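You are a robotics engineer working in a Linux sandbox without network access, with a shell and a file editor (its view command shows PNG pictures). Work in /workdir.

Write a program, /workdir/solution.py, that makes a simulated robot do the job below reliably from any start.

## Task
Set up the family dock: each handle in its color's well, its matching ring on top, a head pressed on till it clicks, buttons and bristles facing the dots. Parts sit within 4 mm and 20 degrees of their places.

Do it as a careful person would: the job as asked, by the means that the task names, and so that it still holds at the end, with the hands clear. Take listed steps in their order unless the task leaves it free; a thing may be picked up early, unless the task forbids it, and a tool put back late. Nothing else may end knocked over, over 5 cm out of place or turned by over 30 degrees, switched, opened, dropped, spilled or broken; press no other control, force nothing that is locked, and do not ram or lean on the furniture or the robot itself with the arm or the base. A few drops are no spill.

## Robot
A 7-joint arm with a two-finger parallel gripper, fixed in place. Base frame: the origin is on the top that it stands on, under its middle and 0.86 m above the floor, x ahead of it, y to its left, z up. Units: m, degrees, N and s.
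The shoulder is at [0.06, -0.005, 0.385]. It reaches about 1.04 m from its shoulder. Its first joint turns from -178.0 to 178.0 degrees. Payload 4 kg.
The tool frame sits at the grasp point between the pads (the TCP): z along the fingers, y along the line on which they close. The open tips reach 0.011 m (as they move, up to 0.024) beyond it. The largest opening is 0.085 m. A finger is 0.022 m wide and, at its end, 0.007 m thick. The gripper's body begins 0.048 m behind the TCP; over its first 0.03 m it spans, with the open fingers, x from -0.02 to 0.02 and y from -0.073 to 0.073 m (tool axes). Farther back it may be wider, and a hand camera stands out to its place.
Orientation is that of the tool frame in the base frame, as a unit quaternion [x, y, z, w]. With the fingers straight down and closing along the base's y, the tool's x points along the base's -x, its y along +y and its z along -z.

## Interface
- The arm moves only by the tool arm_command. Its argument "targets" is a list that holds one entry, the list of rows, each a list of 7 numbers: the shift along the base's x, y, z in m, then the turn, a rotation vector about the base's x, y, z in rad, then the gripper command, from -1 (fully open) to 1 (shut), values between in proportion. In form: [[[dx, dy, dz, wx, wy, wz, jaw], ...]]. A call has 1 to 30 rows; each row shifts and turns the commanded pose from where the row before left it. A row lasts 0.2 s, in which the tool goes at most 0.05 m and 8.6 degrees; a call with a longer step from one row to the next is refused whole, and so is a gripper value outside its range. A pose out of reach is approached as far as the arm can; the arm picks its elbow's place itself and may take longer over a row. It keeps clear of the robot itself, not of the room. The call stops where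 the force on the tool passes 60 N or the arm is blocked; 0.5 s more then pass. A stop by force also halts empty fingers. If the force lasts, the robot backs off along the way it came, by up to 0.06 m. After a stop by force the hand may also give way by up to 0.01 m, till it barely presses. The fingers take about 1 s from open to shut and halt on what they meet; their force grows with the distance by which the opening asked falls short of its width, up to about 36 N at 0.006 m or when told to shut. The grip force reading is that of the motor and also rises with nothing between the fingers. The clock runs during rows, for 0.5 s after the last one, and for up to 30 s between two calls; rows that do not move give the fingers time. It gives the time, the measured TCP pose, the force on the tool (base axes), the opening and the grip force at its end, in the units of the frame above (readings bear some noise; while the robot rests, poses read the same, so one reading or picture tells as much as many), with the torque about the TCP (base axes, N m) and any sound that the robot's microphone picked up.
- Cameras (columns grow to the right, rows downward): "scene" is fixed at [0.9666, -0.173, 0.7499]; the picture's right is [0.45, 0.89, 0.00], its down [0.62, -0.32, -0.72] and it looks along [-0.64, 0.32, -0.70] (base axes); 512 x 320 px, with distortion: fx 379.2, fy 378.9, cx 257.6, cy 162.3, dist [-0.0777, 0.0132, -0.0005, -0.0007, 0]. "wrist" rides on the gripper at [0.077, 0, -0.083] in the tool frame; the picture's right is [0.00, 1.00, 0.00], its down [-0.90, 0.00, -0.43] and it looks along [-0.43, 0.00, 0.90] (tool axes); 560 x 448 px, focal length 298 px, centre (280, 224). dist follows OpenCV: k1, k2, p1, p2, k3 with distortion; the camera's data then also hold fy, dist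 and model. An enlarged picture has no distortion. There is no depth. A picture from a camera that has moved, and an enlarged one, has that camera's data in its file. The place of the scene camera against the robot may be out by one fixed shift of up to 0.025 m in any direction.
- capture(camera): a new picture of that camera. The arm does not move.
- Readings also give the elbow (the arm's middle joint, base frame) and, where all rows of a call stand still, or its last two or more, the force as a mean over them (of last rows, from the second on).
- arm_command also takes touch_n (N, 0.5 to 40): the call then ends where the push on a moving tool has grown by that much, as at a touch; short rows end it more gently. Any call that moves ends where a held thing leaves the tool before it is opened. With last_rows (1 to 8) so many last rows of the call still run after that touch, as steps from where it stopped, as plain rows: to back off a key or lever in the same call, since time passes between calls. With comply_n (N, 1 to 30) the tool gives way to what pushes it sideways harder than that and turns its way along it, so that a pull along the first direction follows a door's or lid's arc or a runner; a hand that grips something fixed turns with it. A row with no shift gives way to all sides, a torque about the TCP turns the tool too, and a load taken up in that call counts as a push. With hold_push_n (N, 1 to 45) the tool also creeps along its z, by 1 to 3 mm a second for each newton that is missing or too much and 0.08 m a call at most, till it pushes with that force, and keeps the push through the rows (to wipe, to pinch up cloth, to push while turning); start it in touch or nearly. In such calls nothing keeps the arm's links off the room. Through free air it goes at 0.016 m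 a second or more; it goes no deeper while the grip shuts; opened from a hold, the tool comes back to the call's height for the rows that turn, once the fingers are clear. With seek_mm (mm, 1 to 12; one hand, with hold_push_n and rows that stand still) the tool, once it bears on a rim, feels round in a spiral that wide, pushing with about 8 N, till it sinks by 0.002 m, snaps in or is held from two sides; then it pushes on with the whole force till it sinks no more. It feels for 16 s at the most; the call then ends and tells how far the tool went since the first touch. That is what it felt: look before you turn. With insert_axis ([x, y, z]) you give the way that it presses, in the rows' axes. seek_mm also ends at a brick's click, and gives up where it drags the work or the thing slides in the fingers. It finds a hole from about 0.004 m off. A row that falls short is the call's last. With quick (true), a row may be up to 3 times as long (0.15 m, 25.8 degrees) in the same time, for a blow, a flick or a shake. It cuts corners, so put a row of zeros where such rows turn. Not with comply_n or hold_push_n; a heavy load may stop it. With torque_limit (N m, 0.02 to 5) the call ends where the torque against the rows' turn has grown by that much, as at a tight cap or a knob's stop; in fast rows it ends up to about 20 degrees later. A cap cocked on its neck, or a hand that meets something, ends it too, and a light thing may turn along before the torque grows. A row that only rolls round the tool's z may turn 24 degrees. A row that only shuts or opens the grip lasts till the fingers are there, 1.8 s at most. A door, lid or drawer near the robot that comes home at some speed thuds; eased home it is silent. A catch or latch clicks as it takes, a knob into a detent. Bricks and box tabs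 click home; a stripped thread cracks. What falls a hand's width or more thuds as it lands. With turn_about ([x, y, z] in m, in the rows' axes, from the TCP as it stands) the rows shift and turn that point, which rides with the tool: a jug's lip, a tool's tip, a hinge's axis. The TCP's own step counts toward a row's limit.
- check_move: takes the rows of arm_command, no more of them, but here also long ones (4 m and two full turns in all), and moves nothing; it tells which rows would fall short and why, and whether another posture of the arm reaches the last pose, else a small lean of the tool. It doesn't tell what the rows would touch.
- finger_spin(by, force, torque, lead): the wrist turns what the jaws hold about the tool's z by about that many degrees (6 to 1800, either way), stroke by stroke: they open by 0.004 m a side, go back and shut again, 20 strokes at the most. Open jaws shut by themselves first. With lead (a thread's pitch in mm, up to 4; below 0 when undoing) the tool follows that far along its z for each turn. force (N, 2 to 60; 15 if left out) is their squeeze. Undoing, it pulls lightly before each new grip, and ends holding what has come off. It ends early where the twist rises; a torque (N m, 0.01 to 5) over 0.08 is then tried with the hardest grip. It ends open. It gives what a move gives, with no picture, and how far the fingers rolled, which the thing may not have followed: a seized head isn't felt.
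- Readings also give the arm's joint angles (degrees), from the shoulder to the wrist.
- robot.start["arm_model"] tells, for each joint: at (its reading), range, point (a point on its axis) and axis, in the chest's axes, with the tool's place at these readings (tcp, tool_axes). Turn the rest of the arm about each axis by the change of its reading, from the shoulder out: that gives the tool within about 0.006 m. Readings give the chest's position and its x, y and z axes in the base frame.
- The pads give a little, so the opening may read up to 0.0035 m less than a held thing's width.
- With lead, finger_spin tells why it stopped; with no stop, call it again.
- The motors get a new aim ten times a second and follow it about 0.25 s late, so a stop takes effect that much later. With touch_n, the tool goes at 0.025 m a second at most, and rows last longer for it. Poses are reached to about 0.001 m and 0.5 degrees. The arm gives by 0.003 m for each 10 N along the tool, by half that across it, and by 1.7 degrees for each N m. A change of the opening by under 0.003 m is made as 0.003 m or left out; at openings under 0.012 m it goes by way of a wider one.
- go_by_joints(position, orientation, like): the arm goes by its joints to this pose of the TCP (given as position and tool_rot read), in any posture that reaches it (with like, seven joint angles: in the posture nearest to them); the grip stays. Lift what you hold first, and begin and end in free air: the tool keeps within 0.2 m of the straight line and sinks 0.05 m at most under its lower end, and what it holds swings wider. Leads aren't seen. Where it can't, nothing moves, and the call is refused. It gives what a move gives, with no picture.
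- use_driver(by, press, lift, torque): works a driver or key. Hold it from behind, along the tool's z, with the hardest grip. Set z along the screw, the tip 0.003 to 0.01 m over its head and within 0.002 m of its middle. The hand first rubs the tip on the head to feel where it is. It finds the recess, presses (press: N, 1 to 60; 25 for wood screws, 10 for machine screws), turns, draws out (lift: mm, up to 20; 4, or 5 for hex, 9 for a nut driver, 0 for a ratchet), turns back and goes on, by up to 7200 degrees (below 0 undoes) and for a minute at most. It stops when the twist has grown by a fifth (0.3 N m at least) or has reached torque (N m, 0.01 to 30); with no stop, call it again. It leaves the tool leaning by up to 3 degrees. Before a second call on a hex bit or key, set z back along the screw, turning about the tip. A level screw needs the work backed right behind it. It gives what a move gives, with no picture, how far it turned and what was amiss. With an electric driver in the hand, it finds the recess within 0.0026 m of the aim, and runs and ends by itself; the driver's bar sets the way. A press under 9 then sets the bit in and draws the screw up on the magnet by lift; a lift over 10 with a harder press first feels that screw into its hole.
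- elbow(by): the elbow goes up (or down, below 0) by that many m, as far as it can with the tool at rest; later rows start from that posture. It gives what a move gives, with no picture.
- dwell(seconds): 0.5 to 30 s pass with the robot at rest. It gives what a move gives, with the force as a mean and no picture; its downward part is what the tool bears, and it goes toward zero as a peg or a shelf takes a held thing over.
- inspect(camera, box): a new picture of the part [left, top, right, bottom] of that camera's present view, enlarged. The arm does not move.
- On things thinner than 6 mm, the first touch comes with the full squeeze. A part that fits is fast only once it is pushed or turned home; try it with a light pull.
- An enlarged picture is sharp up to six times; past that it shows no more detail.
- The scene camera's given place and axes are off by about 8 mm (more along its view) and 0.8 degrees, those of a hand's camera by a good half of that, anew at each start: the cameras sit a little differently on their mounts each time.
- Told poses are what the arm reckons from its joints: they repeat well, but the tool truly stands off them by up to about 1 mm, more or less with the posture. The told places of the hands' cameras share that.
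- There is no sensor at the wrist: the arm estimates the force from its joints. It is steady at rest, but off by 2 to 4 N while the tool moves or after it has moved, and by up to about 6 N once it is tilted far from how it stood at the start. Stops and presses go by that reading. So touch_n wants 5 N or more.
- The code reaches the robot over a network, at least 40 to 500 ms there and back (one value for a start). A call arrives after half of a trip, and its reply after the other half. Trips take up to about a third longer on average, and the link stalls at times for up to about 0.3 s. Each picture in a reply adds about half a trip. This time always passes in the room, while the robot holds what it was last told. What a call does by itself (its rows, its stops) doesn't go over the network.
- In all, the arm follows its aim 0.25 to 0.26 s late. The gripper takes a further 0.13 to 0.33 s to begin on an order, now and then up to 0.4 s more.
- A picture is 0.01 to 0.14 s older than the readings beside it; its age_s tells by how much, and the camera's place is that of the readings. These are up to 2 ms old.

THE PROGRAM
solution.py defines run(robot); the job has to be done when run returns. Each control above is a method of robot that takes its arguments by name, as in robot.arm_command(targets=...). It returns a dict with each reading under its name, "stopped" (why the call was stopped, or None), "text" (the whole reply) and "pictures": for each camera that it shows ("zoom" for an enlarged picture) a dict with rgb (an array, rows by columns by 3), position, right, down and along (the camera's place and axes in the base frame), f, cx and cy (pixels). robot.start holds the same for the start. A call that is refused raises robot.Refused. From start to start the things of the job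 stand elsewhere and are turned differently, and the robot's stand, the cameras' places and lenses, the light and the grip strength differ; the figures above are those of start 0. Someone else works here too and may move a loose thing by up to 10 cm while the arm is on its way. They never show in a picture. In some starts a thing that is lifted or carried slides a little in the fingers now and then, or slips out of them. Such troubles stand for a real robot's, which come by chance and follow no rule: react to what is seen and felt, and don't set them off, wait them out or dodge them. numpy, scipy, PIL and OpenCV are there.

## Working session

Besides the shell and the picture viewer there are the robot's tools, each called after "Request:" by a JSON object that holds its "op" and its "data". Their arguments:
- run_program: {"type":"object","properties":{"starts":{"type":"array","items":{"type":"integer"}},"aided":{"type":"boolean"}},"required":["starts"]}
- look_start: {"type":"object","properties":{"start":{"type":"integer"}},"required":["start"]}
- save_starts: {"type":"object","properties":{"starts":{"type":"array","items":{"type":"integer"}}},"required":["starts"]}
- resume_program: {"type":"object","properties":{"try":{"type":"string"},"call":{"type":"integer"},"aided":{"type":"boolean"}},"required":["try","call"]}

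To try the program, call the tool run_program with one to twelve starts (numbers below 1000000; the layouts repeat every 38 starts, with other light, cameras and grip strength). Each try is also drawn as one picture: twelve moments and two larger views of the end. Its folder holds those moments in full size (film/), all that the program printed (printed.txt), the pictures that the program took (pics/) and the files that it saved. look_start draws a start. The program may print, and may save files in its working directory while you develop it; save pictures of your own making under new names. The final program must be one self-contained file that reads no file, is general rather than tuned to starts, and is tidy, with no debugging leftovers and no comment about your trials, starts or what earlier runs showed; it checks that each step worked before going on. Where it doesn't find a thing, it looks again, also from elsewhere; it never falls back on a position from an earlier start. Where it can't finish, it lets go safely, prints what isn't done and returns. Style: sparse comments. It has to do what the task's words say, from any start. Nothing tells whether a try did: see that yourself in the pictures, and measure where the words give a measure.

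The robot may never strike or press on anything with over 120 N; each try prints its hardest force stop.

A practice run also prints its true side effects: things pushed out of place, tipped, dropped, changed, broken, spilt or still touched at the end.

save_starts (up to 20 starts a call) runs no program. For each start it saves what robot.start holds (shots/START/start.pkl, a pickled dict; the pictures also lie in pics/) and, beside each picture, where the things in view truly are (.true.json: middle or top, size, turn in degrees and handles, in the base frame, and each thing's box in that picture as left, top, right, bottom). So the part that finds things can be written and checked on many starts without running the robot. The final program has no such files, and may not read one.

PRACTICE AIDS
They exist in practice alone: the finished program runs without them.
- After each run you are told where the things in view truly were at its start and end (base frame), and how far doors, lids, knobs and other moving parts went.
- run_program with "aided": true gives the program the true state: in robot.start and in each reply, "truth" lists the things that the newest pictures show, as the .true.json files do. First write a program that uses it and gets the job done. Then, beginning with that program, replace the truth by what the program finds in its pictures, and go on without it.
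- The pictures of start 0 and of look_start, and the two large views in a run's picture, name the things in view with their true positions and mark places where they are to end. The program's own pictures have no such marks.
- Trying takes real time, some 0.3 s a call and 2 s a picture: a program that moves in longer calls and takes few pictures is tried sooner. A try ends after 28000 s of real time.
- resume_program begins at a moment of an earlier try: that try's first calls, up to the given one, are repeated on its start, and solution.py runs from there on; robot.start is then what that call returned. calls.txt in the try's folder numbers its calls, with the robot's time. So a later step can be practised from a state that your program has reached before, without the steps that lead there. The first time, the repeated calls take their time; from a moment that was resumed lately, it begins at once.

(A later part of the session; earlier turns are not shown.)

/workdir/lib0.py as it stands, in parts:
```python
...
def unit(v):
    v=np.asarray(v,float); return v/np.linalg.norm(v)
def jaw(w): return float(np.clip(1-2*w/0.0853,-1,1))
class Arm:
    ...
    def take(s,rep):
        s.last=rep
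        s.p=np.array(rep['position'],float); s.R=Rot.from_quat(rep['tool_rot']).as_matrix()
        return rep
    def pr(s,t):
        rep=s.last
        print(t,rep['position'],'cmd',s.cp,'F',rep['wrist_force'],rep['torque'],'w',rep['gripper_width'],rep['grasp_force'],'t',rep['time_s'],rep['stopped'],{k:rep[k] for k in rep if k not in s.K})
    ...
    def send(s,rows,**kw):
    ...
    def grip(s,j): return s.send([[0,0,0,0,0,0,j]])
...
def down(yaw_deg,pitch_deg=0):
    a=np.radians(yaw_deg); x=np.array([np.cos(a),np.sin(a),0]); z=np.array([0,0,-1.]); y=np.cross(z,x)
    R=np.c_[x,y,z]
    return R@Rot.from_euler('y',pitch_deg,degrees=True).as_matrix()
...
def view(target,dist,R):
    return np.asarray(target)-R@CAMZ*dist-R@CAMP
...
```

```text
truly, at the start (base frame, m): pink brush handle middle [0.2, -0.26, 0.084], turned -90.0 degrees; pink marker ring middle [0.155, -0.506, 0.016], turned -16.0 degrees; blue brush handle middle [0.295, -0.26, 0.084], turned -90.0 degrees; blue marker ring middle [0.085, -0.233, 0.004], turned 59.0 degrees; green brush handle middle [0.295, -0.195, 0.084], turned -90.0 degrees; green marker ring middle [0.121, -0.324, 0.004], turned -108.0 degrees; purple brush handle middle [0.2, -0.195, 0.084], turned -90.0 degrees; purple marker ring middle [0.358, -0.464, 0.004], turned -159.0 degrees; new brush head middle [0.177, -0.6, 0.05], turned -90.0 degrees; new brush head middle [0.177, -0.665, 0.05], turned -90.0 degrees; new brush head middle [0.321, -0.6, 0.05], turned -90.0 degrees; new brush head middle [0.321, -0.665, 0.05], turned -90.0 degrees; toothbrush parts board middle [0.245, -0.43, 0.015], turned -90.0 degrees; family dock middle [0.278, -0.43, 0.028], turned -90.0 degrees
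truly, at the end (base frame, m): pink brush handle middle [0.286, -0.346, 0.094], turned -90.0 degrees; pink marker ring middle [0.286, -0.345, 0.144], turned 28.0 degrees; blue brush handle middle [0.286, -0.402, 0.094], turned -90.0 degrees; blue marker ring middle [0.085, -0.233, 0.004], turned 59.0 degrees; green brush handle middle [0.285, -0.458, 0.094], turned -90.0 degrees; green marker ring middle [0.121, -0.324, 0.004], turned -108.0 degrees; purple brush handle middle [0.286, -0.514, 0.094], turned -90.0 degrees; purple marker ring middle [0.358, -0.464, 0.004], turned -159.0 degrees; new brush head middle [0.177, -0.6, 0.05], turned -90.0 degrees; new brush head middle [0.177, -0.665, 0.05], turned -90.0 degrees; new brush head middle [0.321, -0.6, 0.05], turned -90.0 degrees; new brush head middle [0.321, -0.665, 0.05], turned -90.0 degrees; family dock middle [0.278, -0.43, 0.028], turned -90.0 degrees; toothbrush parts board middle [0.245, -0.43, 0.015], turned -90.0 degrees; brush washer key middle [0.41, -0.57, 0.038], slid to -0.0 (shut 0.0, open 0.003); shaker start key middle [0.41, -0.385, 0.035], slid to -0.0 (shut 0.0, open 0.003)
truly, parts that move: shaker start key slides from 0 (shut) to 3 (open) mm: -0 at the start, -0 to -0 on the way, -0 at the end; shaker cradle turns from 0 (shut) to 8 (open) degrees: -0 at the start, -0 to -0 on the way, -0 at the end; charger switch turns from 0 (shut) to 50 (open) degrees: -0 at the start, -0 to -0 on the way, -0 at the end; nail lamp timer key slides from 0 (shut) to 3 (open) mm: -0 at the start, -0 to -0 on the way, -0 at the end; brush washer key slides from 0 (shut) to 3 (open) mm: -0 at the start, -0 to -0 on the way, -0 at the end
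94.] tilt 0 yaw 0.0 w 0.0399
lifted green brush [-0. -0. 40.] brd [-235.   50.  269.] tilt 0 yaw 0.0 w 0.0239
over green brush [-1.  0. 40.] brd [ 27.  40. 134.] tilt 0 yaw 0.0 w 0.0239
placed green brush [  0.   1. 127.] brd [28. 40. 94.] tilt 0 yaw 0.0 w 0.0399
lifted purple brush [-0. -0. 41.] brd [-235.  -45.  269.] tilt 1 yaw 0.0 w 0.0239
over purple brush [ 1. -0. 41.] brd [ 84.  40. 135.] tilt 1 yaw 0.0 w 0.0239
placed purple brush [ -1.  -1. 125.] brd [84. 41. 94.] tilt 0 yaw 0.0 w 0.0399
lifted pink marker [-1. -1. 21.] brd [ 76. -89. 218.] tilt 0 yaw 73.0 w 0.0213
over pink marker [-1.  0. 21.] brd [-85.  40. 177.] tilt 0 yaw 118.0 w 0.0213
placed pink marker [-1.  0. 96.] brd [-85.  41. 144.] tilt 0 yaw 118.0 w 0.0361
lifted blue marker [ -0.   0. 323.] brd [-197. -160.    4.] tilt 0 yaw 149.0 w 0.0
over blue marker [ 23. 260. 284.] brd [-197. -160.    4.] tilt 0 yaw 149.0 w 0.0
placed blue marker [ 23. 260. 324.] brd [-197. -160.    4.] tilt 0 yaw 149.0 w 0.0361
lifted green marker [ -1.  -1. 322.] brd [-106. -124.    4.] tilt 180 yaw -18.0 w 0.0
over green marker [ 20. 210. 285.] brd [-106. -124.    4.] tilt 180 yaw -18.0 w 0.0
placed green marker [ 21. 210. 323.] brd [-106. -124.    4.] tilt 180 yaw -18.0 w 0.0361
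heads [[170.0, -68.0, 50.0], [235.0, -68.0, 50.0], [170.0, 76.0, 50.0], [235.0, 76.0, 50.0]]
lifted head [ -1.  -1. 317.] brd [170. -68.  50.] tilt 0 yaw 0.0 w 0.0
over head [  95. -239.  235.] brd [170.  76.  50.] tilt 0 yaw 0.0 w 0.0
placed head [  95. -239.  317.] brd [170.  76.  50.] tilt 0 yaw 0.0 w 0.0361
heads [[170.0, -68.0, 50.0], [235.0, -68.0, 50.0], [170.0, 76.0, 50.0], [235.0, 76.0, 50.0]]
lifted head [ -1.  -0. 317.] brd [235. -68.  50.] tilt 0 yaw 0.0 w 0.0
over head [  68. -189.  236.] brd [170.  76.  50.] tilt 0 yaw 0.0 w 0.0
placed head [  69. -190.  316.] brd [170.  76.  50.] tilt 0 yaw 0.0 w 0.0361
heads [[170.0, -68.0, 50.0], [235.0, -68.0, 50.0], [170.0, 76.0, 50.0], [235.0, 76.0, 50.0]]
lifted head [  1.  -1. 317.] brd [170.  76.  50.] tilt 0 yaw 0.0 w 0.0
over head [  39. -142.  236.] brd [170.  76.  50.] tilt 0 yaw 0.0 w 0.0
placed head [  39. -143.  317.] brd [170.  76.  50.] tilt 0 yaw 0.0 w 0.0361
heads [[170.0, -68.0, 50.0], [235.0, -68.0, 50.0], [170.0, 76.0, 50.0], [235.0, 76.0, 50.0]]
lifted head [-19.  16. 316.] brd [170.  76.  50.] tilt 0 yaw 0.0 w 0.0
over head [  25. -134.  236.] brd [170.  76.  50.] tilt 0 yaw 0.0 w 0.0
placed head [  24. -133.  317.] brd [170.  76.  50.] tilt 0 yaw 0.0 w 0.0361

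start 35: the program ran to its end; ended at 224 s after 144 calls; force stops 0; side effects: none; picture: runs/010_start35/film.png
truly, at the start (base frame, m): pink brush handle middle [0.078, 0.361, 0.084], turned 45.0 degrees; pink marker ring middle [0.315, 0.5, 0.004], turned 158.0 degrees; blue brush handle middle [0.011, 0.428, 0.084], turned 45.0 degrees; blue marker ring middle [0.248, 0.637, 0.016], turned -43.0 degrees; green brush handle middle [-0.035, 0.382, 0.084], turned 45.0 degrees; green marker ring middle [0.271, 0.552, 0.016], turned 57.0 degrees; purple brush handle middle [0.032, 0.315, 0.084], turned 45.0 degrees; purple marker ring middle [0.042, 0.259, 0.016], turned 138.0 degrees; new brush head middle [0.334, 0.585, 0.05], turned 45.0 degrees; new brush head middle [0.38, 0.631, 0.05], turned 45.0 degrees; new brush head middle [0.232, 0.687, 0.05], turned 45.0 degrees; new brush head middle [0.278, 0.733, 0.05], turned 45.0 degrees; family dock middle [0.143, 0.536, 0.028], turned 45.0 degrees; toothbrush parts board middle [0.166, 0.513, 0.015], turned 45.0 degrees; shaker start key middle [0.018, 0.598, 0.035], slid to -0.0 (shut 0.0, open 0.003); shaker cradle middle [-0.002, 0.641, 0.049], turned to -0.0 degrees (shut 0.0, open 8.0)
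truly, at the end (base frame, m): pink brush handle middle [0.078, 0.361, 0.084], turned 45.0 degrees; pink marker ring middle [0.315, 0.5, 0.004], turned 158.0 degrees; blue brush handle middle [0.011, 0.428, 0.084], turned 45.0 degrees; blue marker ring middle [0.248, 0.637, 0.016], turned -43.0 degrees; green brush handle middle [-0.035, 0.382, 0.084], turned 45.0 degrees; green marker ring middle [0.271, 0.552, 0.016], turned 57.0 degrees; purple brush handle middle [0.032, 0.315, 0.084], turned 45.0 degrees; purple marker ring middle [0.042, 0.259, 0.016], turned 138.0 degrees; new brush head middle [0.334, 0.585, 0.05], turned 45.0 degrees; new brush head middle [0.38, 0.631, 0.05], turned 45.0 degrees; new brush head middle [0.232, 0.687, 0.05], turned 45.0 degrees; new brush head middle [0.278, 0.733, 0.05], turned 45.0 degrees; nail lamp timer key middle [-0.273, 0.361, 0.086], slid to -0.0 (shut 0.0, open 0.003); charger switch middle [-0.145, 0.512, 0.027], turned to -0.0 degrees (shut 0.0, open 50.0); nail lamp middle [-0.242, 0.369, 0.042], turned 45.0 degrees; battery charger plug middle [-0.28, 0.676, 0.192], turned 45.0 degrees
truly, parts that move: shaker start key slides from 0 (shut) to 3 (open) mm: -0 at the start, -0 to -0 on the way, -0 at the end; shaker cradle turns from 0 (shut) to 8 (open) degrees: -0 at the start, -0 to -0 on the way, -0 at the end; nail lamp timer key slides from 0 (shut) to 3 (open) mm: -0 at the start, -0 to -0 on the way, -0 at the end; charger switch turns from 0 (shut) to 50 (open) degrees: -0 at the start, -0 to -0 on the way, -0 at the end; brush washer key slides from 0 (shut) to 3 (open) mm: -0 at the start, -0 to -0 on the way, -0 at the end
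1. 122. 166.] brd [-170.   50.   84.] tilt 0 yaw 0.0 w 0.04
lifted green brush [-33. -20. 257.] brd [-235.   50.   84.] tilt 0 yaw 0.0 w 0.0
over green brush [-37. 189. 119.] brd [-235.   50.   84.] tilt 0 yaw 0.0 w 0.0
placed green brush [-36. 190. 164.] brd [-235.   50.   84.] tilt 0 yaw 0.0 w 0.04
lifted purple brush [-29. -62. 257.] brd [-235.  -45.   84.] tilt 0 yaw 0.0 w 0.0
over purple brush [ 45. 189. 117.] brd [-235.  -45.   84.] tilt 0 yaw 0.0 w 0.0
placed purple brush [ 45. 190. 163.] brd [-235.  -45.   84.] tilt 0 yaw 0.0 w 0.04
lifted pink marker [-124.  -53.  266.] brd [  96. -114.    4.] tilt 0 yaw 113.0 w 0.0
over pink marker [ 101. -308.  230.] brd [  96. -114.    4.] tilt 0 yaw 113.0 w 0.0
placed pink marker [ 102. -307.  271.] brd [  96. -114.    4.] tilt 0 yaw 113.0 w 0.036
lifted blue marker [-125.  -53.  253.] brd [145.  30.  16.] tilt 0 yaw -88.0 w 0.0
over blue marker [ -41. -299.  218.] brd [145.  30.  16.] tilt 0 yaw -88.0 w 0.0
placed blue marker [ -41. -299.  258.] brd [145.  30.  16.] tilt 0 yaw -88.0 w 0.036
lifted green marker [-125.  -53.  255.] brd [102. -46.  16.] tilt 0 yaw 12.0 w 0.0
over green marker [  37. -202.  215.] brd [102. -46.  16.] tilt 0 yaw 12.0 w 0.0
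placed green marker [  38. -202.  255.] brd [102. -46.  16.] tilt 0 yaw 12.0 w 0.036
lifted purple marker [-26. -26. 314.] brd [-268.  -92.   16.] tilt 0 yaw 93.0 w 0.0
over purple marker [ 93. 221. 268.] brd [-268.  -92.   16.] tilt 0 yaw 93.0 w 0.0
placed purple marker [ 94. 223. 308.] brd [-268.  -92.   16.] tilt 0 yaw 93.0 w 0.036
heads [[169.0, -68.0, 50.0], [234.0, -68.0, 50.0], [169.0, 77.0, 50.0], [234.0, 77.0, 50.0]]
lifted head [  41. -204.  289.] brd [169. -68.  50.] tilt 0 yaw 0.0 w 0.0
over head [  -9. -457.  216.] brd [169.  77.  50.] tilt 0 yaw 0.0 w 0.0
placed head [  -9. -455.  295.] brd [169.  77.  50.] tilt 0 yaw 0.0 w 0.036
heads [[169.0, -68.0, 50.0], [234.0, -68.0, 50.0], [169.0, 77.0, 50.0], [234.0, 77.0, 50.0]]
lifted head [  62. -203.  289.] brd [169. -68.  50.] tilt 0 yaw 0.0 w 0.0
over head [  11. -464.  217.] brd [169.  77.  50.] tilt 0 yaw 0.0 w 0.0
placed head [  12. -463.  295.] brd [169.  77.  50.] tilt 0 yaw 0.0 w 0.036
heads [[169.0, -68.0, 50.0], [234.0, -68.0, 50.0], [169.0, 77.0, 50.0], [234.0, 77.0, 50.0]]
lifted head [  58. -268.  291.] brd [169.  77.  50.] tilt 0 yaw 0.0 w 0.0
over head [  15. -410.  214.] brd [169.  77.  50.] tilt 0 yaw 0.0 w 0.0
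placed head [  15. -407.  295.] brd [169.  77.  50.] tilt 0 yaw 0.0 w 0.036

start 36: the program ran to its end; ended at 168 s after 132 calls; force stops 0; side effects: none; picture: runs/010_start36/film.png
truly, at the start (base frame, m): pink brush handle middle [0.31, 0.2, 0.084], turned 0.0 degrees; pink marker ring middle [0.408, 0.359, 0.004], turned -70.0 degrees; blue brush handle middle [0.31, 0.295, 0.084], turned 0.0 degrees; blue marker ring middle [0.677, 0.247, 0.016], turned 130.0 degrees; green brush handle middle [0.245, 0.295, 0.084], turned 0.0 degrees; green marker ring middle [0.35, 0.153, 0.016], turned 24.0 degrees; purple brush handle middle [0.245, 0.2, 0.084], turned 0.0 degrees; purple marker ring middle [0.729, 0.26, 0.016], turned -122.0 degrees; new brush head middle [0.65, 0.178, 0.05], turned 0.0 degrees; new brush head middle [0.715, 0.178, 0.05], turned 0.0 degrees; new brush head middle [0.65, 0.322, 0.05], turned 0.0 degrees; new brush head middle [0.715, 0.322, 0.05], turned 0.0 degrees; brush washer plug middle [0.34, 0.677, 0.192], turned 0.0 degrees; battery charger plug middle [0.28, 0.677, 0.192], turned 0.0 degrees; charger switch middle [0.26, 0.465, 0.027], turned to -0.0 degrees (shut 0.0, open 50.0); shaker cradle middle [0.452, 0.455, 0.049], turned to -0.0 degrees (shut 0.0, open 8.0)
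truly, at the end (base frame, m): pink brush handle middle [0.31, 0.2, 0.084], turned 0.0 degrees; pink marker ring middle [0.408, 0.359, 0.004], turned -70.0 degrees; blue brush handle middle [0.31, 0.295, 0.084], turned 0.0 degrees; blue marker ring middle [0.677, 0.247, 0.016], turned 130.0 degrees; green brush handle middle [0.245, 0.295, 0.084], turned 0.0 degrees; green marker ring middle [0.35, 0.153, 0.016], turned 24.0 degrees; purple brush handle middle [0.245, 0.2, 0.084], turned 0.0 degrees; purple marker ring middle [0.729, 0.26, 0.016], turned -122.0 degrees; new brush head middle [0.65, 0.178, 0.05], turned 0.0 degrees; new brush head middle [0.715, 0.178, 0.05], turned 0.0 degrees; new brush head middle [0.65, 0.322, 0.05], turned 0.0 degrees; new brush head middle [0.715, 0.322, 0.05], turned 0.0 degrees
truly, parts that move: charger switch turns from 0 (shut) to 50 (open) degrees: -0 at the start, -0 to -0 on the way, -0 at the end; shaker cradle turns from 0 (shut) to 8 (open) degrees: -0 at the start, -0 to -0 on the way, -0 at the end; shaker start key slides from 0 (shut) to 3 (open) mm: -0 at the start, -0 to -0 on the way, -0 at the end; nail lamp timer key slides from 0 (shut) to 3 (open) mm: -0 at the start, -0 to -0 on the way, -0 at the end; brush washer key slides from 0 (shut) to 3 (open) mm: -0 at the start, -0 to -0 on the way, -0 at the end
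.  98. 149.] brd [-170.  -45.   84.] tilt 0 yaw 0.0 w 0.0399
lifted blue brush [-48.  -0. 240.] brd [-170.   50.   84.] tilt 0 yaw 0.0 w 0.0
over blue brush [-68.  84. 103.] brd [-170.   50.   84.] tilt 0 yaw 0.0 w 0.0
placed blue brush [-68.  85. 149.] brd [-170.   50.   84.] tilt 0 yaw 0.0 w 0.0399
lifted green brush [-36. -54. 240.] brd [-235.   50.   84.] tilt 0 yaw 0.0 w 0.0
over green brush [-75. 150. 103.] brd [-235.   50.   84.] tilt 0 yaw 0.0 w 0.0
placed green brush [-75. 151. 149.] brd [-235.   50.   84.] tilt 0 yaw 0.0 w 0.0399
lifted purple brush [ -24. -106.  335.] brd [-235.  -45.   84.] tilt 0 yaw 0.0 w 0.0
over purple brush [  2. 126. 195.] brd [-235.  -45.   84.] tilt 0 yaw 0.0 w 0.0
placed purple brush [  3. 127. 241.] brd [-235.  -45.   84.] tilt 0 yaw 0.0 w 0.0399
lifted blue marker [-169. -115.  333.] brd [197.   2.  16.] tilt 0 yaw 130.0 w 0.0
over blue marker [  37. -418.  296.] brd [197.   2.  16.] tilt 0 yaw 130.0 w 0.0
placed blue marker [  37. -417.  336.] brd [197.   2.  16.] tilt 0 yaw 130.0 w 0.0359
lifted green marker [-143. -126.  532.] brd [-130.  -92.   16.] tilt 0 yaw 24.0 w 0.0
over green marker [ 55. -56. 490.] brd [-130.  -92.   16.] tilt 0 yaw 24.0 w 0.0
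placed green marker [ 56. -56. 530.] brd [-130.  -92.   16.] tilt 0 yaw 24.0 w 0.0359
lifted purple marker [-207. -102.  531.] brd [249.  15.  16.] tilt 0 yaw -122.0 w 0.0
over purple marker [-207. -101.  492.] brd [249.  15.  16.] tilt 0 yaw -122.0 w 0.0
placed purple marker [-207. -101.  531.] brd [249.  15.  16.] tilt 0 yaw -122.0 w 0.0359
heads [[170.0, -67.0, 50.0], [235.0, -67.0, 50.0], [170.0, 77.0, 50.0], [235.0, 77.0, 50.0]]
lifted head [-94. -84. 498.] brd [170. -67.  50.] tilt 0 yaw 0.0 w 0.0
over head [-299. -244.  426.] brd [170.  77.  50.] tilt 0 yaw 0.0 w 0.0
placed head [-296. -242.  506.] brd [170.  77.  50.] tilt 0 yaw 0.0 w 0.0359
heads [[170.0, -67.0, 50.0], [235.0, -67.0, 50.0], [170.0, 77.0, 50.0], [235.0, 77.0, 50.0]]
lifted head [-74. -96. 496.] brd [170. -67.  50.] tilt 0 yaw 0.0 w 0.0
over head [-284. -261.  426.] brd [170.  77.  50.] tilt 0 yaw 0.0 w 0.0
placed head [-282. -260.  505.] brd [170.  77.  50.] tilt 0 yaw 0.0 w 0.0359
heads [[170.0, -67.0, 50.0], [235.0, -67.0, 50.0], [170.0, 77.0, 50.0], [235.0, 77.0, 50.0]]
lifted head [-119. -142.  499.] brd [170.  77.  50.] tilt 0 yaw 0.0 w 0.0
over head [-246. -220.  424.] brd [170.  77.  50.] tilt 0 yaw 0.0 w 0.0
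placed head [-245. -220.  503.] brd [170.  77.  50.] tilt 0 yaw 0.0 w 0.0359
```

```bash
cd /workdir; for s in 3 13 27 33; do echo == $s; grep -c STOP runs/010_start$s/printed.txt; grep STOP runs/010_start$s/printed.txt | head -3; head -5 runs/010_start$s/calls.txt | tr '\n' ';'; done; grep MOVED runs/010_*/printed.txt | cut -c1-170 | head -20; python3 -c "
import pickle
for s in range(0,40):
    d=pickle.load(open(f'shots/{s}/start.pkl','rb')); print(s,d['joint angles'],end=' | ')
"
```

```text
== 3
0
1 1.3 s arm_command;2 3.4 s arm_command;3 5.2 s arm_command;4 5.2 s capture;5 6.2 s arm_command;== 13
2
STOP stopped in row 4: the force on the tool passed its limit at 85 N (the  [0.1713 0.217  0.1073]
STOP stopped in row 5: the held thing left the tool; the commanded pose is  [0.2186 0.2605 0.2167]
1 1.3 s arm_command;2 3.4 s arm_command;3 5.2 s arm_command;4 5.2 s capture;5 7.0 s arm_command;== 27
0
1 1.3 s arm_command;2 4.3 s arm_command;3 6.3 s arm_command;4 6.5 s capture;5 7.9 s arm_command;== 33
0
1 1.1 s arm_command;2 4.3 s arm_command;3 6.1 s arm_command;4 6.3 s capture;5 8.2 s arm_command;runs/010_start13/printed.txt:MOVED hover blue marker ring [168. -12.  16.] -> [165. -12.  16.] 0 159.0
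runs/010_start13/printed.txt:MOVED hover green marker ring [267. -24.  16.] -> [264. -25.  16.] 0 45.0
runs/010_start13/printed.txt:MOVED hover purple brush handle [-235.  -45.   84.] -> [-248.  -36.   85.] 11 2.0
runs/010_start13/printed.txt:MOVED hover toothbrush parts board [-0.  0. 15.] -> [-3.  1. 15.] 0 0.0
runs/010_start13/printed.txt:MOVED blue purple brush handle [-248.  -36.   85.] -> [-228.  -22.  102.] 1 4.0
0 [0.3, 34.4, 38.7, 81.4, -21.9, 71.7, -139.6] | 1 [53.4, 27.5, -5.5, 82.2, 2.8, 70.5, 120.8] | 2 [49.9, 19.7, -7.2, 101.9, 2.8, 58.6, 121.8] | 3 [-29.2, 41.5, -58.0, 86.9, 36.3, 71.8, 146.2] | 4 [62.9, 17.7, -3.7, 94.7, 1.2, 67.6, 113.2] | 5 [58.5, 27.3, -8.0, 93.4, 4.2, 59.6, 112.3] | 6 [49.0, 15.3, -5.9, 103.4, 1.7, 61.4, 124.5] | 7 [-31.5, 49.3, -62.4, 81.6, 44.1, 75.3, 146.5] | 8 [28.3, 18.2, -14.1, 98.5, 4.9, 63.9, 136.1] | 9 [93.1, 25.2, -6.8, 91.1, 3.3, 63.9, 79.3] | 10 [96.1, 31.9, -28.6, 87.9, 16.3, 64.4, 51.8] | 11 [16.5, 31.1, 47.9, 83.2, -23.3, 75.9, -147.1] | 12 [98.7, 25.8, -4.7, 81.5, 2.1, 72.8, 76.5] | 13 [-32.0, 43.8, -64.3, 87.8, 40.3, 74.2, 142.7] | 14 [43.5, 29.7, -7.5, 84.5, 4.1, 66.0, 128.2] | 15 [-14.1, 28.4, 25.1, 82.8, -12.3, 71.5, -139.5] | 16 [73.4, 21.7, -4.8, 91.9, 2.0, 66.4, 101.4] | 17 [75.3, 20.6, -3.9, 88.7, 1.5, 70.8, 100.5] | 18 [97.1, 29.5, -22.5, 87.1, 11.9, 65.8, 58.2] | 19 [79.2, 29.7, -4.2, 94.8, 2.5, 55.5, 95.8] | 20 [73.7, 21.8, -6.9, 91.0, 2.8, 67.4, 98.8] | 21 [2.1, 38.1, 39.1, 82.2, -24.7, 68.4, -139.8] | 22 [29.8, 23.1, 52.8, 93.6, -19.0, 72.9, -153.5] | 23 [27.1, 31.2, 53.1, 92.7, -26.2, 69.5, -148.5] | 24 [-47.8, 37.4, -80.6, 96.1, 37.7, 79.3, 141.5] | 25 [-25.7, 40.1, -57.6, 85.1, 34.6, 73.7, 144.5] | 26 [69.2, 23.8, -12.2, 104.8, 6.1, 52.0, 95.8] | 27 [76.3, 29.1, -5.7, 84.9, 3.1, 66.0, 97.5] | 28 [67.6,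 33.0, -8.2, 88.7, 5.2, 58.7, 102.9] | 29 [10.0, 30.1, 45.7, 81.3, -21.6, 77.6, -143.6] | 30 [93.1, 26.4, -6.5, 91.4, 3.3, 62.4, 79.6] | 31 [38.8, 30.1, -10.9, 81.6, 5.8, 68.7, 129.8] | 32 [67.1, 21.9, -7.8, 102.0, 3.3, 56.4, 104.0] | 33 [-105.7, 26.4, 6.8, 98.1, -3.6, 55.6, -66.2] | 34 [92.5, 32.7, -8.4, 86.4, 5.2, 61.3, 77.9] | 35 [76.0, 23.1, -5.8, 93.1, 2.5, 63.8, 97.6] | 36 [54.8, 28.5, -6.8, 83.7, 3.5, 68.0, 118.0] | 37 [48.1, 18.6, -5.2, 95.2, 1.8, 66.3, 126.3] | 38 [52.7, 23.1, -5.6, 92.8, 2.5, 64.1, 121.1] | 39 [65.7, 29.0, -6.0, 85.1, 3.2, 66.0, 107.7] | 
```

```bash
cd /workdir; python3 -c "
import pickle,numpy as np
S=set()
for s in range(0,40):
    d=pickle.load(open(f'shots/{s}/start.pkl','rb')); w=d['pictures']['wrist']; c=d['pictures']['scene']
    S.add((w['rgb'].shape,'dist' in w,c['rgb'].shape,'dist' in c))
    if s<12: print(s,w['f'],w['cx'],c['f'],c.get('dist'),d['gripper_width'])
print(S)
"; cat > ex1.py <<'E'
def run(robot):
    A=Arm(robot); Z=np.array([0,0,1.])
    c=robot.start['pictures']['scene']
    try:
        r=robot.inspect(camera='wrist',box=[0,0,560,448]); print(r['text'],r['pictures']['zoom']['f'])
    except robot.Refused as e: print(e)
    P=np.array([0.62,-0.02,0.30])
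    R=down(-25,0)
    r=robot.go_by_joints(position=P.tolist(),orientation=Rot.from_matrix(R).as_quat().tolist(),like=[0,45,0,70,0,65,0]); print(r['text'])
    A.take(r); A.cp=A.p.copy(); A.cR=A.R.copy()
    log=[]
    def snap():
        d=A.p-A.R[:,2]*0.09-c['position']; u=c['cx']+c['f']*(d@c['right'])/(d@c['along']); v=c['cy']+c['f']*(d@c['down'])/(d@c['along'])
        u=np.clip(u,160,352); v=np.clip(v,100,220)
        z=robot.inspect(camera='scene',box=[int(u-160),int(v-100),int(u+160),int(v+100)])['pictures']['zoom']
        w=robot.capture(camera='wrist')['pictures']['wrist']
        log.append((A.p.copy(),A.R.copy(),A.last['gripper_width'],z,w)); A.pr('')
    a=np.array(c['along']); ri=np.array(c['right']); dn=np.array(c['down'])
    P=c['position']+a*0.45+dn*0.07
    for x,w in ((-a,0.016),(-a,0.045),(ri,0.016),(-ri,0.085)):
        z=unit(dn*np.cos(0.4)+a*np.sin(0.4)) if abs(x@a)<0.5 else dn
        z=unit([0,0,-1]+0.5*dn); x=unit(x-z*(x@z)); R=np.c_[x,np.cross(z,x),z]
        r=robot.go_by_joints(position=P.tolist(),orientation=Rot.from_matrix(R).as_quat().tolist(),like=[0,45,0,70,0,65,0])
        A.take(r); A.cp=A.p.copy(); A.cR=A.R.copy(); A.grip(jaw(w)); snap()
    for t,d in (([0.45,0.22,0],0.55),([0.2,0.22,0],0.5),([0.6,0.3,0],0.45)):
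        R=down(-70,15); P=view(t,d,R)
        r=robot.go_by_joints(position=P.tolist(),orientation=Rot.from_matrix(R).as_quat().tolist(),like=[20,45,0,70,0,65,-90])
        A.take(r); A.cp=A.p.copy(); A.cR=A.R.copy(); A.grip(1)
        log.append((A.p.copy(),A.R.copy(),0,None,robot.capture(camera='wrist')['pictures']['wrist'])); A.pr('')
    pickle.dump(log,open('hand.pkl','wb'))
    r=A.send([[0.05,0,0,0,0,0,1]]*12); print(r['text'])
    r=A.send([[-0.02,0,0,0,0,0,1]]); print(r['position'])
E
cat lib0.py ex1.py > solution.py
```

```text
0 298.5 280.0 379.2 [-0.0777  0.0132 -0.0005 -0.0007  0.    ] 0.0851
1 298.5 280.0 402.9 [-0.0777  0.0132 -0.0005 -0.0007  0.    ] 0.0853
2 298.5 280.0 402.9 [-0.0777  0.0132 -0.0005 -0.0007  0.    ] 0.0851
3 298.5 280.0 393.8 [-0.0777  0.0132 -0.0005 -0.0007  0.    ] 0.0851
4 298.5 280.0 349.0 [-0.0777  0.0132 -0.0005 -0.0007  0.    ] 0.0853
5 298.5 280.0 384.5 [-0.0777  0.0132 -0.0005 -0.0007  0.    ] 0.0851
6 298.5 280.0 331.5 [-0.0777  0.0132 -0.0005 -0.0007  0.    ] 0.085
7 298.5 280.0 296.3 [-0.0777  0.0132 -0.0005 -0.0007  0.    ] 0.0851
8 298.5 280.0 402.9 [-0.0777  0.0132 -0.0005 -0.0007  0.    ] 0.0852
9 298.5 280.0 303.5 [-0.0777  0.0132 -0.0005 -0.0007  0.    ] 0.0852
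10 298.5 280.0 326.7 [-0.0777  0.0132 -0.0005 -0.0007  0.    ] 0.0853
11 298.5 280.0 402.9 [-0.0777  0.0132 -0.0005 -0.0007  0.    ] 0.0851
{((448, 560, 3), False, (320, 512, 3), True)}
```

Request:
{"op": "run_program", "data": {"starts": [0]}}

```text
start 0: the program ran to its end; ended at 46 s after 29 calls; force stops 0; side effects: none; picture: runs/011_start0/film.png
truly, at the start (base frame, m): pink brush handle middle [0.31, 0.15, 0.084], turned 0.0 degrees; pink marker ring middle [0.689, 0.215, 0.016], turned -45.0 degrees; blue brush handle middle [0.31, 0.245, 0.084], turned 0.0 degrees; blue marker ring middle [0.335, 0.088, 0.01], turned 128.0 degrees; green brush handle middle [0.245, 0.245, 0.084], turned 0.0 degrees; green marker ring middle [0.611, 0.167, 0.016], turned 127.0 degrees; purple brush handle middle [0.245, 0.15, 0.084], turned 0.0 degrees; purple marker ring middle [0.391, 0.089, 0.011], turned 170.0 degrees; new brush head middle [0.65, 0.128, 0.05], turned 0.0 degrees; new brush head middle [0.715, 0.128, 0.05], turned 0.0 degrees; new brush head middle [0.65, 0.272, 0.05], turned 0.0 degrees; new brush head middle [0.715, 0.272, 0.05], turned 0.0 degrees
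truly, at the end (base frame, m): pink brush handle middle [0.31, 0.15, 0.084], turned 0.0 degrees; pink marker ring middle [0.689, 0.215, 0.016], turned -45.0 degrees; blue brush handle middle [0.31, 0.245, 0.084], turned 0.0 degrees; blue marker ring middle [0.335, 0.088, 0.01], turned 128.0 degrees; green brush handle middle [0.245, 0.245, 0.084], turned 0.0 degrees; green marker ring middle [0.611, 0.167, 0.016], turned 127.0 degrees; purple brush handle middle [0.245, 0.15, 0.084], turned 0.0 degrees; purple marker ring middle [0.391, 0.089, 0.011], turned 170.0 degrees; new brush head middle [0.65, 0.128, 0.05], turned 0.0 degrees; new brush head middle [0.715, 0.128, 0.05], turned 0.0 degrees; new brush head middle [0.65, 0.272, 0.05], turned 0.0 degrees; new brush head middle [0.715, 0.272, 0.05], turned 0.0 degrees; brush washer key middle [0.62, 0.36, 0.038], slid to -0.0 (shut 0.0, open 0.003); face mask box middle [0.628, 0.525, 0.545], turned -5.0 degrees; brush washer middle [0.64, 0.413, 0.073], turned 0.0 degrees; family dock middle [0.48, 0.228, 0.028], turned 0.0 degrees
truly, parts that move: shaker start key slides from 0 (shut) to 3 (open) mm: -0 at the start, -0 to -0 on the way, -0 at the end; nail lamp timer key slides from 0 (shut) to 3 (open) mm: -0 at the start, -0 to -0 on the way, -0 at the end; charger switch turns from 0 (shut) to 50 (open) degrees: -0 at the start, -0 to -0 on the way, -0 at the end; brush washer key slides from 0 (shut) to 3 (open) mm: -0 at the start, -0 to -0 on the way, -0 at the end
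1.00 times; it has an f, cx and cy of its own 298.5
time_s: 7.1
position: [0.6199, -0.0202, 0.2998]
tool_rot: [0.976, -0.219, -0.001, 0.002]
wrist_force: [-0.1, -0.8, 0.7]
torque: [0.04, -0.16, -0.09]
gripper_width: 0.0851
grasp_force: 0.1
joint angles: [6.2, 39.2, 15.7, 70.7, -10.1, 71.7, -15.9]
elbow: [0.326, 0.023, 0.71]
chest position: [0.0, 0.0001, 0.3847]
chest axes: [[1.0, 0.0, 0.0], [0.0, 1.0, 0.0], [0.0, 0.0, 1.0]]
 [0.7228, -0.0487, 0.3858] cmd [ 0.7222 -0.0498  0.3854] F [-0.5, -0.6, -0.7] [-0.09, -0.24, 0.03] w 0.0156 0.1 t 10.5 None {}
 [0.7228, -0.0487, 0.3858] cmd [ 0.7228 -0.0487  0.3858] F [-0.6, -0.6, -0.7] [-0.08, -0.25, 0.03] w 0.0448 0.1 t 12.8 None {}
 [0.7227, -0.049, 0.3853] cmd [ 0.7227 -0.0489  0.3853] F [-0.8, -1.9, -0.2] [0.26, -0.29, -0.09] w 0.0156 0.0 t 18.5 None {}
 [0.7229, -0.0488, 0.3857] cmd [ 0.7229 -0.0488  0.3857] F [-0.7, -0.8, 0.1] [0.03, -0.2, -0.1] w 0.0847 0.0 t 28.3 None {}
 [0.4632, 0.1779, 0.4326] cmd [0.463  0.1778 0.4327] F [1.5, 0.0, 0.1] [-0.02, 0.2, -0.17] w 0.0 29.1 t 35.0 None {}
 [0.2098, 0.187, 0.3833] cmd [0.2095 0.1869 0.3834] F [1.0, 0.1, 0.6] [-0.01, 0.1, -0.05] w 0.0 28.2 t 38.2 None {}
 [0.6065, 0.275, 0.3346] cmd [0.6067 0.2748 0.3343] F [-0.1, 0.3, -0.4] [-0.15, -0.01, -0.03] w 0.0 29.2 t 42.7 None {}
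time_s: 44.6
position: [0.6855, 0.2748, 0.334]
tool_rot: [0.811, -0.57, 0.106, 0.073]
wrist_force: [0.7, -0.6, 0.6]
torque: [-0.04, 0.1, -0.08]
gripper_width: 0.0
grasp_force: 28.8
joint angles: [30.3, 69.5, 14.5, 1.2, 1.3, 111.0, -94.7]
elbow: [0.404, 0.194, 0.5311]
out of reach, approached as far as the arm can: row 2 (row 2: joint 4 at its end (1 is at the shoulder); short by 0.021 m and 0.0 degrees)
joints allow a turn about the tool's z of: [80.0, -270.0]
chest position: [0.0, 0.0001, 0.3847]
chest axes: [[1.0, 0.0, 0.0], [0.0, 1.0, 0.0], [0.0, 0.0, 1.0]]
[0.6657, 0.275, 0.3342]
```

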